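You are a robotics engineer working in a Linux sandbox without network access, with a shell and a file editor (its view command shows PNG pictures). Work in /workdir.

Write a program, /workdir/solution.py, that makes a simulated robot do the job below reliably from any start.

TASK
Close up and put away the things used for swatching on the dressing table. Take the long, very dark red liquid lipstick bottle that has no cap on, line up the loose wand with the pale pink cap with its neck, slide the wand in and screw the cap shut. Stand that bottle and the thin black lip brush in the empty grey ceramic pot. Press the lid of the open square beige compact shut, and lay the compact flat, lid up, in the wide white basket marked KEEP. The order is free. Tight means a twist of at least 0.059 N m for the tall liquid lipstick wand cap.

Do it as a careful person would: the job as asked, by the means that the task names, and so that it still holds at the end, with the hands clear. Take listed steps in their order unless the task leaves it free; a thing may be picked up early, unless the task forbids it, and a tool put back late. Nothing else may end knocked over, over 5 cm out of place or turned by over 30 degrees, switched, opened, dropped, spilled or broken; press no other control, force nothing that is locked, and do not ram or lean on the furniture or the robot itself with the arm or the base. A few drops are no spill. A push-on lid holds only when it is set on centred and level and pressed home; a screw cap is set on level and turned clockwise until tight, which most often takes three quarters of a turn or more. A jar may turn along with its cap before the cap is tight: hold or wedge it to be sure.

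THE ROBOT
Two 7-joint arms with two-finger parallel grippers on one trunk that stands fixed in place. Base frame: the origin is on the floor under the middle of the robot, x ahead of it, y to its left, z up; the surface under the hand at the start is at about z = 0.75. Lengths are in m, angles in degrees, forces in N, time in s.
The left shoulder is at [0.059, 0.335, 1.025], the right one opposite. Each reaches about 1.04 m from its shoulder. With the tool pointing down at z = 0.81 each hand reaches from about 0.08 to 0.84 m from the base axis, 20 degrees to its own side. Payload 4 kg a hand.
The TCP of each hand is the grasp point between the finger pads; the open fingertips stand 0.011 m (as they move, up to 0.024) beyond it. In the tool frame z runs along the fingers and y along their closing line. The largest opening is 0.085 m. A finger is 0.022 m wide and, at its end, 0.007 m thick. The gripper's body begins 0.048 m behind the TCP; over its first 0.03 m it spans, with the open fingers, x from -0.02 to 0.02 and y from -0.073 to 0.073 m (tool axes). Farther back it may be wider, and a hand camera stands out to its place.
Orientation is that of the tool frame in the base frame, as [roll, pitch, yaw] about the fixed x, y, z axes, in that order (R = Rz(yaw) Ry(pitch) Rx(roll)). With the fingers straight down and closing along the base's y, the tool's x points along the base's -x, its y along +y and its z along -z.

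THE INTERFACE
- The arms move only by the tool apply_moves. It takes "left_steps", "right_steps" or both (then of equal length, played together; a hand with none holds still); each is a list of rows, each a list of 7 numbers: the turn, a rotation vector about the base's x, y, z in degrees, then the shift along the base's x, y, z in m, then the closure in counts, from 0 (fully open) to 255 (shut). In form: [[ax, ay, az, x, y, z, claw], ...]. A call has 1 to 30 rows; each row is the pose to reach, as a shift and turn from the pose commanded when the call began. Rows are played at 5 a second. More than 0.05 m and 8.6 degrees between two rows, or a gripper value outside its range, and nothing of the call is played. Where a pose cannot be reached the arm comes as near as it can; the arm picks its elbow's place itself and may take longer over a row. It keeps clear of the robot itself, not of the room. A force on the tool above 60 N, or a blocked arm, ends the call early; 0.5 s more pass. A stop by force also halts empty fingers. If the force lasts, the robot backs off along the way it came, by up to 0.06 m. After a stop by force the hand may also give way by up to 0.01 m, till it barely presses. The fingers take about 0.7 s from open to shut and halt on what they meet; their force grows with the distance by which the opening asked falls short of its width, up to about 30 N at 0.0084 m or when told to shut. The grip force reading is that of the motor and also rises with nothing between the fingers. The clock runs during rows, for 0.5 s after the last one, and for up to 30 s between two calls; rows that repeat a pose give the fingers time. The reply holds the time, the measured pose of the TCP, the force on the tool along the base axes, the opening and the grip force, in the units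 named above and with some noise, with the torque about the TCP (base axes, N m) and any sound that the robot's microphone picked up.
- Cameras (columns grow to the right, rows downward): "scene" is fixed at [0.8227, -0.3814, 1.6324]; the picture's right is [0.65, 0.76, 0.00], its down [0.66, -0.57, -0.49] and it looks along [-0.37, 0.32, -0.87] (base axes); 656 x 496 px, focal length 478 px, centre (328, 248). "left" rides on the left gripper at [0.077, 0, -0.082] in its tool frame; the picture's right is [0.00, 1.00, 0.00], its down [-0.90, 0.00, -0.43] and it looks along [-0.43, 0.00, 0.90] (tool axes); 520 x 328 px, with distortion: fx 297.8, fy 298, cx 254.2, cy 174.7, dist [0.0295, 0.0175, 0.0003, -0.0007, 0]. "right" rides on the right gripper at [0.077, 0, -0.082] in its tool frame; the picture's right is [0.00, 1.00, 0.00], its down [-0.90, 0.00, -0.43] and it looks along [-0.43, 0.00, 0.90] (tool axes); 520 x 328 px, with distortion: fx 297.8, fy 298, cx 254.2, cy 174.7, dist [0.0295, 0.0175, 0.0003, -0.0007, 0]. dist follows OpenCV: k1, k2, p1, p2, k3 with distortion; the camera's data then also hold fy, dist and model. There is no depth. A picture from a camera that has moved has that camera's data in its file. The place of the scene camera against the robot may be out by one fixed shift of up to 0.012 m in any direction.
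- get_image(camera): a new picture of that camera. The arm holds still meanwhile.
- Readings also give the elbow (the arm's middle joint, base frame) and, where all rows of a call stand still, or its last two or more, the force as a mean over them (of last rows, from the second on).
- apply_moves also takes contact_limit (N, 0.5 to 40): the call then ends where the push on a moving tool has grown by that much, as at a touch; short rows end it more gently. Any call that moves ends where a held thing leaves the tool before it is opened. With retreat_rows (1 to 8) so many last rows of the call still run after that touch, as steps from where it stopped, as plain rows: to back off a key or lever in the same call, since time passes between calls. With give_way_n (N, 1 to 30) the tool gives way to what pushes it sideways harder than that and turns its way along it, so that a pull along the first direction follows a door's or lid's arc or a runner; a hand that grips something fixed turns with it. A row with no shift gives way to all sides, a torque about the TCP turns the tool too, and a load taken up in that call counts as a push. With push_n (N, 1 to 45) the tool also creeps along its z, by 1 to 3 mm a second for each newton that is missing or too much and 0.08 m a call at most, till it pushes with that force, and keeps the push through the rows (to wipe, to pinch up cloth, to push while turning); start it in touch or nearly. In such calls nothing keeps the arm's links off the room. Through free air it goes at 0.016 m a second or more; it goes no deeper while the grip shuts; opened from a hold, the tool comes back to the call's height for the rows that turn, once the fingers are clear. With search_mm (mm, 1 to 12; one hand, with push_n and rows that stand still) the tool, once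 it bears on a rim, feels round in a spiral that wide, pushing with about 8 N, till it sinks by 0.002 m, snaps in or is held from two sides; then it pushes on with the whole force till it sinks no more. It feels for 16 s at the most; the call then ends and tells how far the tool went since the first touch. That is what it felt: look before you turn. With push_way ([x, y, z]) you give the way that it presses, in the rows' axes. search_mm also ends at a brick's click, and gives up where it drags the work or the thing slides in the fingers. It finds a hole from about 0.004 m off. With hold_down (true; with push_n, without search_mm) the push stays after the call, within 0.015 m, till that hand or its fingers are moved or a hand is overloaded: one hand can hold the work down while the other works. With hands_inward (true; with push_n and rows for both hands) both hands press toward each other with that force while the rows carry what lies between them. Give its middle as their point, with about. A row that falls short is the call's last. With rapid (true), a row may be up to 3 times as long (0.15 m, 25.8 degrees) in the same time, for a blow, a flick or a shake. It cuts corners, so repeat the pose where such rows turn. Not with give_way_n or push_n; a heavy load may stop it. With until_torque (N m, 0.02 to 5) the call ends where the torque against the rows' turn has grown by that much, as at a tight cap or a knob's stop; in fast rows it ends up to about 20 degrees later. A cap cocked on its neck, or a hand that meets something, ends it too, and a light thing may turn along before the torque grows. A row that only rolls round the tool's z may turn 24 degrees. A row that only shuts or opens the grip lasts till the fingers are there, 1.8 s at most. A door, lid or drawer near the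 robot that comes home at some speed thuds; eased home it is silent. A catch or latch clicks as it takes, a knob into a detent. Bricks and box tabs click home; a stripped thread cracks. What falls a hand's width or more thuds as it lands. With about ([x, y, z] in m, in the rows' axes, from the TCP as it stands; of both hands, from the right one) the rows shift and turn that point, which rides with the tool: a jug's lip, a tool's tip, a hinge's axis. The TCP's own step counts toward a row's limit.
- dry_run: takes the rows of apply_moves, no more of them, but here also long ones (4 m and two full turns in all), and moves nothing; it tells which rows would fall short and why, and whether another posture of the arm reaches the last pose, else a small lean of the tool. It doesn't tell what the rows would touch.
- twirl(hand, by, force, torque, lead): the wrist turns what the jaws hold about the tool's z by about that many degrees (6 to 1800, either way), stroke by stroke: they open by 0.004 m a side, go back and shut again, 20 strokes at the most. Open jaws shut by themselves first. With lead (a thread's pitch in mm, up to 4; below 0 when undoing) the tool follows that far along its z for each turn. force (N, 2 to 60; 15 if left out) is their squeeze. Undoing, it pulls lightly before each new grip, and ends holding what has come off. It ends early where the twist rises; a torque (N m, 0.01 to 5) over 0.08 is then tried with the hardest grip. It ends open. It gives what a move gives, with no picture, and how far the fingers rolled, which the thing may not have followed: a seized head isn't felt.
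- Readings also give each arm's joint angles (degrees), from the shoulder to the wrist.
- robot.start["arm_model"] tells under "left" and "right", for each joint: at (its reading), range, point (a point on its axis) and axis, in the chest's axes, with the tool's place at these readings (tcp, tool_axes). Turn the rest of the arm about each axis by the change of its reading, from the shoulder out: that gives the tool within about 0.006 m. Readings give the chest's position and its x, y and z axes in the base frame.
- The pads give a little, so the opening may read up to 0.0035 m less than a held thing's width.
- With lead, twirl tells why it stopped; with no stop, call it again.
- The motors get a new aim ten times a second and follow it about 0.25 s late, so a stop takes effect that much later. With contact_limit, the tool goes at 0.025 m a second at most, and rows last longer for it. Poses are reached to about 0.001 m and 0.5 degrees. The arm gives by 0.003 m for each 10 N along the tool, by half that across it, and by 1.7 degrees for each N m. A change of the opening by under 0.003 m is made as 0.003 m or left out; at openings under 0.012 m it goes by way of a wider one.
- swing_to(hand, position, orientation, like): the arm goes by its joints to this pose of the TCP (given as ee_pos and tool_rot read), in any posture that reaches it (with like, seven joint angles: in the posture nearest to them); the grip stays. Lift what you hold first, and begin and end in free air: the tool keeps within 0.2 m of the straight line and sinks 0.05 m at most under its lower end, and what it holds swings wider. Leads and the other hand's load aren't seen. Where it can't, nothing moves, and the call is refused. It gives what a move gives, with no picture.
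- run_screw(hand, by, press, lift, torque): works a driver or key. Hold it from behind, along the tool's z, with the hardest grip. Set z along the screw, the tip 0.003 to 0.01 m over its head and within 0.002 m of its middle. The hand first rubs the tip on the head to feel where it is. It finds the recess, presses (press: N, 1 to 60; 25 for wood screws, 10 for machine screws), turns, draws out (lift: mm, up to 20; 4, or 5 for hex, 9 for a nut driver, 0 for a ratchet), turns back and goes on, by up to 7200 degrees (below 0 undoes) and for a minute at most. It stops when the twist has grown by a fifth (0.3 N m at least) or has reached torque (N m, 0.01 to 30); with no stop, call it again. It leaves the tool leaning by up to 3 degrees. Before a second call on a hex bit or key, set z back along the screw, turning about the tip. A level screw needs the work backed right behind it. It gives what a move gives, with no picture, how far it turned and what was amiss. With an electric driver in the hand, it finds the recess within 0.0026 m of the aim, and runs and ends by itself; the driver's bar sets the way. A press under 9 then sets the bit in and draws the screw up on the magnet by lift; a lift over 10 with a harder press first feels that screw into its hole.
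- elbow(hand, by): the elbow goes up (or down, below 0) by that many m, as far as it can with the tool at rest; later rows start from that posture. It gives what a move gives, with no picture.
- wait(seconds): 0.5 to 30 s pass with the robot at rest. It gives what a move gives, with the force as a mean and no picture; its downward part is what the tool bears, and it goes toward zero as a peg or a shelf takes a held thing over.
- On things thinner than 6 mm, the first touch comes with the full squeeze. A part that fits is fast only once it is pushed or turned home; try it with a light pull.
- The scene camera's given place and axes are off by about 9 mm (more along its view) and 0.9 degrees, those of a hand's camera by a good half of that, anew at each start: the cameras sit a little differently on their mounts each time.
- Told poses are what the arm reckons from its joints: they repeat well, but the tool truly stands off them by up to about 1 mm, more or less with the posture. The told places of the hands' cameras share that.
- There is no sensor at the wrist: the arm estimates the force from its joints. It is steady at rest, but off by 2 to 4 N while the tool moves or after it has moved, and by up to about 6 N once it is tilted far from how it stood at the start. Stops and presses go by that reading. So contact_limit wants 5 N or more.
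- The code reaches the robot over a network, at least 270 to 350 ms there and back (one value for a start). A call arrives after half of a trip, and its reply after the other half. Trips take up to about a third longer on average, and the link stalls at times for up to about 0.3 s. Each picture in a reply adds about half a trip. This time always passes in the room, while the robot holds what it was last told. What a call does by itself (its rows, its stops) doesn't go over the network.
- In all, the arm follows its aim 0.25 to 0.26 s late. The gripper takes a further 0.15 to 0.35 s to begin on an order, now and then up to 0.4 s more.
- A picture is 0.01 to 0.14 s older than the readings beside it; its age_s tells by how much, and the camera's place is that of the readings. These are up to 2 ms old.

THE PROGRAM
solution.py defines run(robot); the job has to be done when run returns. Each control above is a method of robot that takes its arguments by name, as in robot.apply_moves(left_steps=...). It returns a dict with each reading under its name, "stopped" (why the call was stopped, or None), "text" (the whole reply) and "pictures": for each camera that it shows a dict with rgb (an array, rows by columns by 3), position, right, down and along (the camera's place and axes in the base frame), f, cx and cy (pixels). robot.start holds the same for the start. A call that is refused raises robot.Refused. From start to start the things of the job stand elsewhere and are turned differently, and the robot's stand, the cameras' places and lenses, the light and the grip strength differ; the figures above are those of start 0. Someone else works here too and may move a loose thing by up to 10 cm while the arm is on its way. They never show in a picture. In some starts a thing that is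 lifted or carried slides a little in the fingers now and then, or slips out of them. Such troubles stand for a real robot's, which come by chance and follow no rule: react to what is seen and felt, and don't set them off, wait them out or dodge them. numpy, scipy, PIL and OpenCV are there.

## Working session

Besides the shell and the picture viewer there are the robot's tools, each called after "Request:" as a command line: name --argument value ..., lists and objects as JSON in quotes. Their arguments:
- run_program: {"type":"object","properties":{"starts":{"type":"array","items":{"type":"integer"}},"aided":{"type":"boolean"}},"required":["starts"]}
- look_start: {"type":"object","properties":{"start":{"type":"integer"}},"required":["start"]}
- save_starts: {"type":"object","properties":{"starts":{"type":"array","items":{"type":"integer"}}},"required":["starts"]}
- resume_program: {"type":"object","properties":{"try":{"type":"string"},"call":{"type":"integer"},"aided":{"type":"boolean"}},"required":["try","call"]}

Start 0 reads:
time: 0.0
left_ee_pos: [0.4886, 0.2373, 1.0239]
left_tool_rot: [-180.0, 0.0, 180.0]
left_ft_force: [0.0, 0.0, 0.0]
left_ft_torque: [0.0, 0.0, 0.0]
left_grip_width: 0.0851
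left_grip_force: 0.0
left_joint angles: [-6.2, 21.3, -26.2, 86.8, 9.6, 74.2, 159.0]
left_elbow: [0.209, 0.3521, 1.4179]
right_ee_pos: [0.5123, -0.1818, 0.9874]
right_tool_rot: [-180.0, 0.0, 180.0]
right_ft_force: [0.0, 0.0, 0.0]
right_ft_torque: [0.0, 0.0, 0.0]
right_grip_width: 0.0851
right_grip_force: 0.1
right_joint angles: [-10.1, 32.9, -46.9, 83.5, 24.4, 74.1, 141.1]
right_elbow: [0.28, -0.3769, 1.38]
chest position: [-0.0001, 0.0, 1.025]
chest axes: [[1.0, 0.0, 0.0], [0.0, 1.0, 0.0], [0.0, 0.0, 1.0]]
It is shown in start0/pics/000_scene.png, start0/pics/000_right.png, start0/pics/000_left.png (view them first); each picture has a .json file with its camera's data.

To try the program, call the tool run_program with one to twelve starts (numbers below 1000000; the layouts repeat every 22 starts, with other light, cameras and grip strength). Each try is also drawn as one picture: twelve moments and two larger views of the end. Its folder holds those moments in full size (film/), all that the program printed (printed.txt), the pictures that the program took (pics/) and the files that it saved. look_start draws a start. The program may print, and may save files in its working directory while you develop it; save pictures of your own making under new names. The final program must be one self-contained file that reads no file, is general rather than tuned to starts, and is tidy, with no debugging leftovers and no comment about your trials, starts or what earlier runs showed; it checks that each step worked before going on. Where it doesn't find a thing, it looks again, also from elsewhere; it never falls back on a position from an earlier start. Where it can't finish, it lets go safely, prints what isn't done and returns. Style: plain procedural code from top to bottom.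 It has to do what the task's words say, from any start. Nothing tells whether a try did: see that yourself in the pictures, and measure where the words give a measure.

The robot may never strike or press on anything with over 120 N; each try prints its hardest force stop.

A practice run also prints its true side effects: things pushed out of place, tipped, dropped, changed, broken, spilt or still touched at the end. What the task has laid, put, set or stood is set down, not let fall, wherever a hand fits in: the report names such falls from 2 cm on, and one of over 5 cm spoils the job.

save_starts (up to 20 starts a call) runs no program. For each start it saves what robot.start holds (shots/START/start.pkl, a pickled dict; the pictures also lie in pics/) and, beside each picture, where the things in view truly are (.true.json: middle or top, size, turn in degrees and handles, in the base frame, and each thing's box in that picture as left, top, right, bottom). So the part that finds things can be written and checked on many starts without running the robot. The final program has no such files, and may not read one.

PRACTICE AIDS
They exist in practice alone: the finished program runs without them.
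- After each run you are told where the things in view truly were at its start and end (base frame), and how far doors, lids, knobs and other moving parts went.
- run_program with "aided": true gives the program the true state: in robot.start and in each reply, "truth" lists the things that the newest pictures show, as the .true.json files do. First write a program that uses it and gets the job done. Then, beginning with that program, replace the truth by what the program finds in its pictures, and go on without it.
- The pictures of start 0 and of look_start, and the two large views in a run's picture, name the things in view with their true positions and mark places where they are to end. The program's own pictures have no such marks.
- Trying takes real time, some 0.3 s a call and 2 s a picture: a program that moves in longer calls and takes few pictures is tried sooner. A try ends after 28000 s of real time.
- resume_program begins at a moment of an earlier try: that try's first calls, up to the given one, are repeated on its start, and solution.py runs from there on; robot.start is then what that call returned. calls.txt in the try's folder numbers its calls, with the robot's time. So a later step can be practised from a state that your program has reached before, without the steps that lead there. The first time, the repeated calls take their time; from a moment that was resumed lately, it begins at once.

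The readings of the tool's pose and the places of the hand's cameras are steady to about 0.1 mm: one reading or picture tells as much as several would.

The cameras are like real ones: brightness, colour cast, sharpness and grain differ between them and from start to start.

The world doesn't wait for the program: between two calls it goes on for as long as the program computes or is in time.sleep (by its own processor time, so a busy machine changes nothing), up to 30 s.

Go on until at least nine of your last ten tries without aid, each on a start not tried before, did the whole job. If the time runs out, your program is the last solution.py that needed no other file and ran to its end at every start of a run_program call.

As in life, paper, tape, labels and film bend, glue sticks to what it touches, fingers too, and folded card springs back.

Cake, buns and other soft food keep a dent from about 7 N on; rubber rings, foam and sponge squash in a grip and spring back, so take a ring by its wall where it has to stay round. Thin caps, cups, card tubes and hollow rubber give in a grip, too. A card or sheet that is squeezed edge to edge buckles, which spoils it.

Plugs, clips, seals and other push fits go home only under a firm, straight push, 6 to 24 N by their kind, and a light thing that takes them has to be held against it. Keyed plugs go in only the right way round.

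```bash
cd /workdir; ls -laR . | head -50; cat start0/pics/*.json; nproc; free -g; python3 -c "import cv2, numpy, scipy; print(cv2.__version__, numpy.__version__, scipy.__version__)"; pip list 2>/dev/null
```

```text
.:
total 16
drwxr-xr-x  4 agent agent 4096 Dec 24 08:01 .
drwxr-xr-x 22 root  root  4096 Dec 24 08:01 ..
drwxr-xr-x  2 agent agent 4096 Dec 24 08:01 pics
drwxr-xr-x  3 agent agent 4096 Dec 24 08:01 start0

./pics:
total 8
drwxr-xr-x 2 agent agent 4096 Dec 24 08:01 .
drwxr-xr-x 4 agent agent 4096 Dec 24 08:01 ..

./start0:
total 12
drwxr-xr-x 3 agent agent 4096 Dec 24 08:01 .
drwxr-xr-x 4 agent agent 4096 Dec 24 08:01 ..
drwxr-xr-x 2 agent agent 4096 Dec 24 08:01 pics

./start0/pics:
total 976
drwxr-xr-x 2 agent agent   4096 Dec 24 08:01 .
drwxr-xr-x 3 agent agent   4096 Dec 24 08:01 ..
-rw-r--r-- 1 agent agent    272 Jan  1  1970 000_left.json
-rw-r--r-- 1 agent agent 224405 Jan  1  1970 000_left.png
-rw-r--r-- 1 agent agent    274 Jan  1  1970 000_right.json
-rw-r--r-- 1 agent agent 222192 Jan  1  1970 000_right.png
-rw-r--r-- 1 agent agent    198 Jan  1  1970 000_scene.json
-rw-r--r-- 1 agent agent 526734 Jan  1  1970 000_scene.png
{"position": [0.4123, 0.2368, 1.1062], "right": [-0.0006, 1.0, 0.001], "down": [0.9031, 0.0002, 0.4294], "along": [0.4294, 0.0012, -0.9031], "f": 297.8, "cx": 254.2, "cy": 174.7, "fy": 298.0, "dist": [0.0295, 0.0175, 0.0003, -0.0007, 0], "model": "radial", "age_s": 0.017}{"position": [0.4353, -0.1823, 1.0698], "right": [-0.0009, 1.0, 0.0002], "down": [0.9031, 0.0007, 0.4294], "along": [0.4294, 0.0005, -0.9031], "f": 297.8, "cx": 254.2, "cy": 174.7, "fy": 298.0, "dist": [0.0295, 0.0175, 0.0003, -0.0007, 0], "model": "radial", "age_s": 0.042}{"position": [0.8227, -0.3814, 1.6324], "right": [0.6504, 0.7595, 0.0], "down": [0.6627,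 -0.5675, -0.4887], "along": [-0.3712, 0.3179, -0.8724], "f": 477.8, "cx": 328.0, "cy": 248.0, "age_s": 0.034}2
               total        used        free      shared  buff/cache   available
Mem:               3           0           3           0           0           3
Swap:              0           0           0
4.12.0 2.3.5 1.16.1
```

View /workdir/start0/pics/000_scene.png

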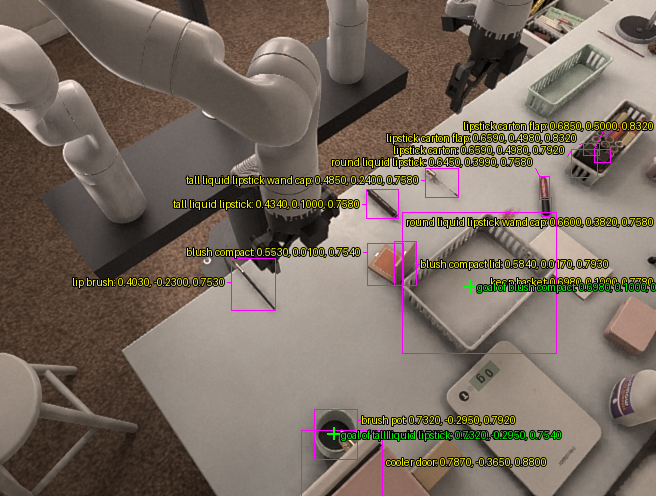

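View /workdir/start0/pics/000_right.png

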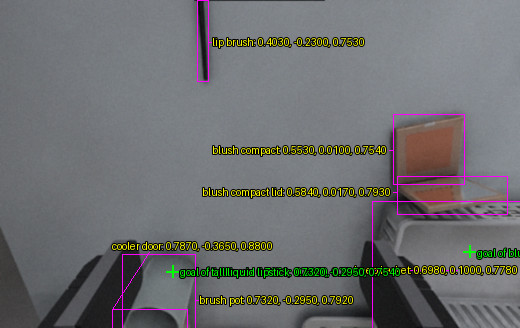

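View /workdir/start0/pics/000_left.png

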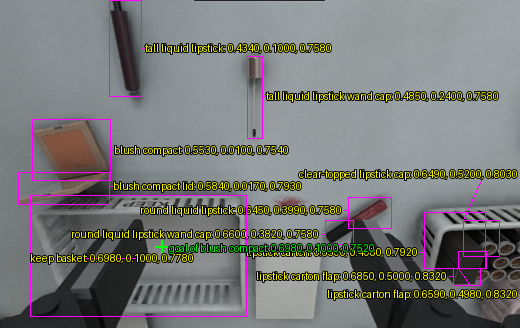

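Request:
save_starts --starts '[0,1,2,3,4,5,6,7,8,9,10,11,12,13,14,15,16,17,18,19]'

```text
shots/0: start.pkl, pics/000_scene.true.json, pics/000_right.true.json, pics/000_left.true.json
shots/1: start.pkl, pics/000_scene.true.json, pics/000_right.true.json, pics/000_left.true.json
shots/2: start.pkl, pics/000_scene.true.json, pics/000_right.true.json, pics/000_left.true.json
shots/3: start.pkl, pics/000_scene.true.json, pics/000_right.true.json, pics/000_left.true.json
shots/4: start.pkl, pics/000_scene.true.json, pics/000_right.true.json, pics/000_left.true.json
shots/5: start.pkl, pics/000_scene.true.json, pics/000_right.true.json, pics/000_left.true.json
shots/6: start.pkl, pics/000_scene.true.json, pics/000_right.true.json, pics/000_left.true.json
shots/7: start.pkl, pics/000_scene.true.json, pics/000_right.true.json, pics/000_left.true.json
shots/8: start.pkl, pics/000_scene.true.json, pics/000_right.true.json, pics/000_left.true.json
shots/9: start.pkl, pics/000_scene.true.json, pics/000_right.true.json, pics/000_left.true.json
shots/10: start.pkl, pics/000_scene.true.json, pics/000_right.true.json, pics/000_left.true.json
shots/11: start.pkl, pics/000_scene.true.json, pics/000_right.true.json, pics/000_left.true.json
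shots/12: start.pkl, pics/000_scene.true.json, pics/000_right.true.json, pics/000_left.true.json
shots/13: start.pkl, pics/000_scene.true.json, pics/000_right.true.json, pics/000_left.true.json
shots/14: start.pkl, pics/000_scene.true.json, pics/000_right.true.json, pics/000_left.true.json
shots/15: start.pkl, pics/000_scene.true.json, pics/000_right.true.json, pics/000_left.true.json
shots/16: start.pkl, pics/000_scene.true.json, pics/000_right.true.json, pics/000_left.true.json
shots/17: start.pkl, pics/000_scene.true.json, pics/000_right.true.json, pics/000_left.true.json
shots/18: start.pkl, pics/000_scene.true.json, pics/000_right.true.json, pics/000_left.true.json
shots/19: start.pkl, pics/000_scene.true.json, pics/000_right.true.json, pics/000_left.true.json
```

Request:
save_starts --starts '[20,21,22,23,24,25,26,27,28,29,30,31,32,33,34,35,36,37,38,39]'

```text
shots/20: start.pkl, pics/000_scene.true.json, pics/000_right.true.json, pics/000_left.true.json
shots/21: start.pkl, pics/000_scene.true.json, pics/000_right.true.json, pics/000_left.true.json
shots/22: start.pkl, pics/000_scene.true.json, pics/000_right.true.json, pics/000_left.true.json
shots/23: start.pkl, pics/000_scene.true.json, pics/000_right.true.json, pics/000_left.true.json
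shots/24: start.pkl, pics/000_scene.true.json, pics/000_right.true.json, pics/000_left.true.json
shots/25: start.pkl, pics/000_scene.true.json, pics/000_right.true.json, pics/000_left.true.json
shots/26: start.pkl, pics/000_scene.true.json, pics/000_right.true.json, pics/000_left.true.json
shots/27: start.pkl, pics/000_scene.true.json, pics/000_right.true.json, pics/000_left.true.json
shots/28: start.pkl, pics/000_scene.true.json, pics/000_right.true.json, pics/000_left.true.json
shots/29: start.pkl, pics/000_scene.true.json, pics/000_right.true.json, pics/000_left.true.json
shots/30: start.pkl, pics/000_scene.true.json, pics/000_right.true.json, pics/000_left.true.json
shots/31: start.pkl, pics/000_scene.true.json, pics/000_right.true.json, pics/000_left.true.json
shots/32: start.pkl, pics/000_scene.true.json, pics/000_right.true.json, pics/000_left.true.json
shots/33: start.pkl, pics/000_scene.true.json, pics/000_right.true.json, pics/000_left.true.json
shots/34: start.pkl, pics/000_scene.true.json, pics/000_right.true.json, pics/000_left.true.json
shots/35: start.pkl, pics/000_scene.true.json, pics/000_right.true.json, pics/000_left.true.json
shots/36: start.pkl, pics/000_scene.true.json, pics/000_right.true.json, pics/000_left.true.json
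shots/37: start.pkl, pics/000_scene.true.json, pics/000_right.true.json, pics/000_left.true.json
shots/38: start.pkl, pics/000_scene.true.json, pics/000_right.true.json, pics/000_left.true.json
shots/39: start.pkl, pics/000_scene.true.json, pics/000_right.true.json, pics/000_left.true.json
```

```bash
cd /workdir; ls shots/0 shots/0/pics; cat shots/0/pics/000_scene.true.json; echo; python3 -c "
import pickle
d=pickle.load(open('shots/0/start.pkl','rb'))
for k,v in d.items():
    if k!='pictures': print(k,v)
for k,v in d['pictures'].items(): print(k,{a:(b if a!='rgb' else b.shape) for a,b in v.items()})
"
```

```text
shots/0:
pics
start.pkl

shots/0/pics:
000_left.json
000_left.png
000_left.true.json
000_right.json
000_right.png
000_right.true.json
000_scene.json
000_scene.png
000_scene.true.json
{"time_s": 0.0, "things": [{"name": "lip brush", "centre": [0.403, -0.23, 0.753], "size": [0.007, 0.007, 0.148], "yaw": -90.0, "tilt": 90, "foot_top_z": [0.75, 0.757], "box": [231, 258, 275, 310]}, {"name": "brush pot", "top": [0.732, -0.295, 0.754], "size": [0.04, 0.04], "yaw": 94.0}, {"name": "tall liquid lipstick", "centre": [0.434, 0.1, 0.758], "size": [0.017, 0.017, 0.092], "yaw": -90.0, "tilt": 90, "foot_top_z": [0.75, 0.767], "box": [366, 189, 398, 218]}, {"name": "blush compact lid", "centre": [0.584, 0.017, 0.793], "handles": [[0.578, 0.015, 0.826]], "moves": "turns", "axis": [-0.21, 0.98, 0.0], "pivot": [0.586, 0.017, 0.759], "now": 80.0, "shut_open": [0.0, 135.0], "box": [394, 241, 416, 285]}, {"name": "blush compact", "centre": [0.553, 0.01, 0.754], "size": [0.068, 0.068, 0.009], "yaw": -78.0, "tilt": 0, "foot_top_z": [0.75, 0.759], "box": [367, 243, 403, 285]}, {"name": "keep basket", "top": [0.698, 0.1, 0.752], "size": [0.234, 0.154], "yaw": -90.0}, {"name": "tall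 liquid lipstick wand cap", "centre": [0.485, 0.24, 0.758], "size": [0.017, 0.017, 0.094], "yaw": -90.0, "tilt": 90, "foot_top_z": [0.75, 0.767], "box": [425, 168, 458, 197]}, {"name": "brush pot", "centre": [0.732, -0.295, 0.792], "size": [0.066, 0.066, 0.085], "yaw": 94.0, "tilt": 0, "foot_top_z": [0.75, 0.835], "box": [314, 409, 357, 459]}, {"name": "cooler door", "centre": [0.787, -0.365, 0.88], "handles": [[0.75, -0.299, 0.885]], "moves": "turns", "axis": [0.0, 0.0, 1.0], "pivot": [0.788, -0.455, 0.85], "now": 0.0, "shut_open": [0.0, 115.0], "box": [301, 430, 382, 496]}, {"name": "round liquid lipstick", "centre": [0.645, 0.399, 0.758], "size": [0.017, 0.017, 0.066], "yaw": -139.0, "tilt": 90, "foot_top_z": [0.748, 0.768], "box": [539, 176, 549, 199]}, {"name": "round liquid lipstick wand cap", "centre": [0.66, 0.382, 0.758], "size": [0.017, 0.017, 0.086], "yaw": -139.0, "tilt": 90, "foot_top_z": [0.748, 0.768], "box": [541, 197, 551, 216]}, {"name": "keep basket", "centre": [0.698, 0.1, 0.778], "size": [0.256, 0.176, 0.056], "yaw": -90.0, "tilt": 0, "foot_top_z": [0.75, 0.806], "handles": [[0.698, 0.225, 0.804], [0.698, -0.025, 0.804]], "box": [402, 212, 556, 353]}, {"name": "lipstick carton flap", "centre": [0.659, 0.498, 0.832], "handles": [[0.647, 0.497, 0.832]], "moves": "turns", "axis": [-0.07, 1.0, 0.0], "pivot": [0.671, 0.499, 0.832], "now": -0.0, "shut_open": [0.0, 170.0], "box": [583, 143, 599, 155]}, {"name": "lipstick carton flap", "centre": [0.685, 0.5, 0.832], "handles": [[0.673, 0.499, 0.832]], "moves": "turns", "axis": [-0.07, 1.0, 0.0], "pivot": [0.698, 0.501, 0.832], "now": -0.0, "shut_open": [0.0, 170.0], "box": [594, 149, 610, 162]}, {"name": "lipstick carton", "centre": [0.659, 0.498, 0.792], "size": [0.024, 0.024, 0.078], "yaw": -86.0, "tilt":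 0, "foot_top_z": [0.752, 0.831], "box": [571, 149, 597, 177]}, {"name": "clear-topped lipstick cap", "centre": [0.649, 0.52, 0.803], "size": [0.019, 0.019, 0.047], "yaw": -86.0, "tilt": 0, "foot_top_z": [0.779, 0.826]}]}
stopped None
text time: 0.0
left_ee_pos: [0.4886, 0.2373, 1.0239]
left_tool_rot: [-180.0, 0.0, 180.0]
left_ft_force: [0.0, 0.0, 0.0]
left_ft_torque: [0.0, 0.0, 0.0]
left_grip_width: 0.0851
left_grip_force: 0.0
left_joint angles: [-6.2, 21.3, -26.2, 86.8, 9.6, 74.2, 159.0]
left_elbow: [0.209, 0.3521, 1.4179]
right_ee_pos: [0.5123, -0.1818, 0.9874]
right_tool_rot: [-180.0, 0.0, 180.0]
right_ft_force: [0.0, 0.0, 0.0]
right_ft_torque: [0.0, 0.0, 0.0]
right_grip_width: 0.0851
right_grip_force: 0.1
right_joint angles: [-10.1, 32.9, -46.9, 83.5, 24.4, 74.1, 141.1]
right_elbow: [0.28, -0.3769, 1.38]
chest position: [-0.0001, 0.0, 1.025]
chest axes: [[1.0, 0.0, 0.0], [0.0, 1.0, 0.0], [0.0, 0.0, 1.0]]
time 0.0
left_ee_pos [0.4886, 0.2373, 1.0239]
left_tool_rot [-180.0, 0.0, 180.0]
left_ft_force [0.0, 0.0, 0.0]
left_ft_torque [0.0, 0.0, 0.0]
left_grip_width 0.0851
left_grip_force 0.0
left_joint angles [-6.2, 21.3, -26.2, 86.8, 9.6, 74.2, 159.0]
left_elbow [0.209, 0.3521, 1.4179]
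right_ee_pos [0.5123, -0.1818, 0.9874]
right_tool_rot [-180.0, 0.0, 180.0]
right_ft_force [0.0, 0.0, 0.0]
right_ft_torque [0.0, 0.0, 0.0]
right_grip_width 0.0851
right_grip_force 0.1
right_joint angles [-10.1, 32.9, -46.9, 83.5, 24.4, 74.1, 141.1]
right_elbow [0.28, -0.3769, 1.38]
chest position [-0.0001, 0.0, 1.025]
chest axes [[1.0, 0.0, 0.0], [0.0, 1.0, 0.0], [0.0, 0.0, 1.0]]
arm_model {'left': {'at': [-6.23, 21.28, -26.22, 86.75, 9.58, 74.21, 158.98], 'range': [[-175.0, 175.0], [-126.0, 126.0], [-175.0, 175.0], [2.0, 145.0], [-175.0, 175.0], [-117.0, 117.0], [-175.0, 175.0]], 'point': [[0.06, 0.33, -0.1284], [0.0594, 0.3353, 0.0], [0.1346, 0.35, 0.196], [0.2085, 0.3523, 0.3931], [0.3937, 0.2743, 0.3374], [0.4888, 0.2375, 0.3085], [0.4887, 0.2373, 0.1411]], 'axis': [[0.0, 0.0, -1.0], [-0.1085, 0.9941, 0.0], [0.3608, 0.0394, 0.9318], [0.3119, 0.9365, -0.1603], [0.898, -0.3457, -0.2723], [0.3592, 0.9333, -0.0001], [-0.0003, 0.0, -1.0]], 'slides': [False, False, False, False, False, False, False], 'tcp': [0.4886, 0.2373, -0.001], 'tool_axes': [[-1.0, 0.0005, 0.0003], [0.0005, 1.0, 0.0], [-0.0003, 0.0, -1.0]]}, 'right': {'at': [-10.1, 32.93, -46.9, 83.49, 24.4, 74.13, 141.1], 'range': [[-175.0, 175.0], [-126.0, 126.0], [-175.0, 175.0], [2.0, 145.0], [-175.0, 175.0], [-117.0, 117.0], [-175.0, 175.0]], 'point': [[0.06, -0.33, -0.1284], [0.0591, -0.3353, 0.0], [0.1705, -0.3616, 0.1766], [0.2801, -0.3767, 0.3557], [0.4331, -0.246, 0.3011], [0.5123, -0.1819, 0.2721], [0.5121, -0.1819, 0.1046]], 'axis': [[0.0, 0.0, 1.0], [0.1754, 0.9845, 0.0], [-0.5352, 0.0954, -0.8393], [-0.4835, 0.7802, 0.397], [-0.7489, -0.6035, 0.2739], [-0.6275, 0.7786, -0.0003], [0.0002, 0.0005, 1.0]], 'slides': [False, False, False, False, False, False, False], 'tcp': [0.5121, -0.1819, -0.0374], 'tool_axes':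 [[-1.0, 0.0005, 0.0002], [0.0005, 1.0, -0.0005], [-0.0002, -0.0005, -1.0]]}}
scene {'position': array([ 0.8227, -0.3814,  1.6324]), 'right': array([0.6504, 0.7595, 0.    ]), 'down': array([ 0.6627, -0.5675, -0.4887]), 'along': array([-0.3712,  0.3179, -0.8724]), 'f': 477.8, 'cx': 328.0, 'cy': 248.0, 'age_s': 0.034, 'rgb': (496, 656, 3)}
right {'position': array([ 0.4353, -0.1823,  1.0698]), 'right': array([-9.e-04,  1.e+00,  2.e-04]), 'down': array([9.031e-01, 7.000e-04, 4.294e-01]), 'along': array([ 4.294e-01,  5.000e-04, -9.031e-01]), 'f': 297.8, 'cx': 254.2, 'cy': 174.7, 'fy': 298.0, 'dist': array([ 0.0295,  0.0175,  0.0003, -0.0007,  0.    ]), 'model': 'radial', 'age_s': 0.042, 'rgb': (328, 520, 3)}
left {'position': array([0.4123, 0.2368, 1.1062]), 'right': array([-6.e-04,  1.e+00,  1.e-03]), 'down': array([9.031e-01, 2.000e-04, 4.294e-01]), 'along': array([ 0.4294,  0.0012, -0.9031]), 'f': 297.8, 'cx': 254.2, 'cy': 174.7, 'fy': 298.0, 'dist': array([ 0.0295,  0.0175,  0.0003, -0.0007,  0.    ]), 'model': 'radial', 'age_s': 0.017, 'rgb': (328, 520, 3)}
```

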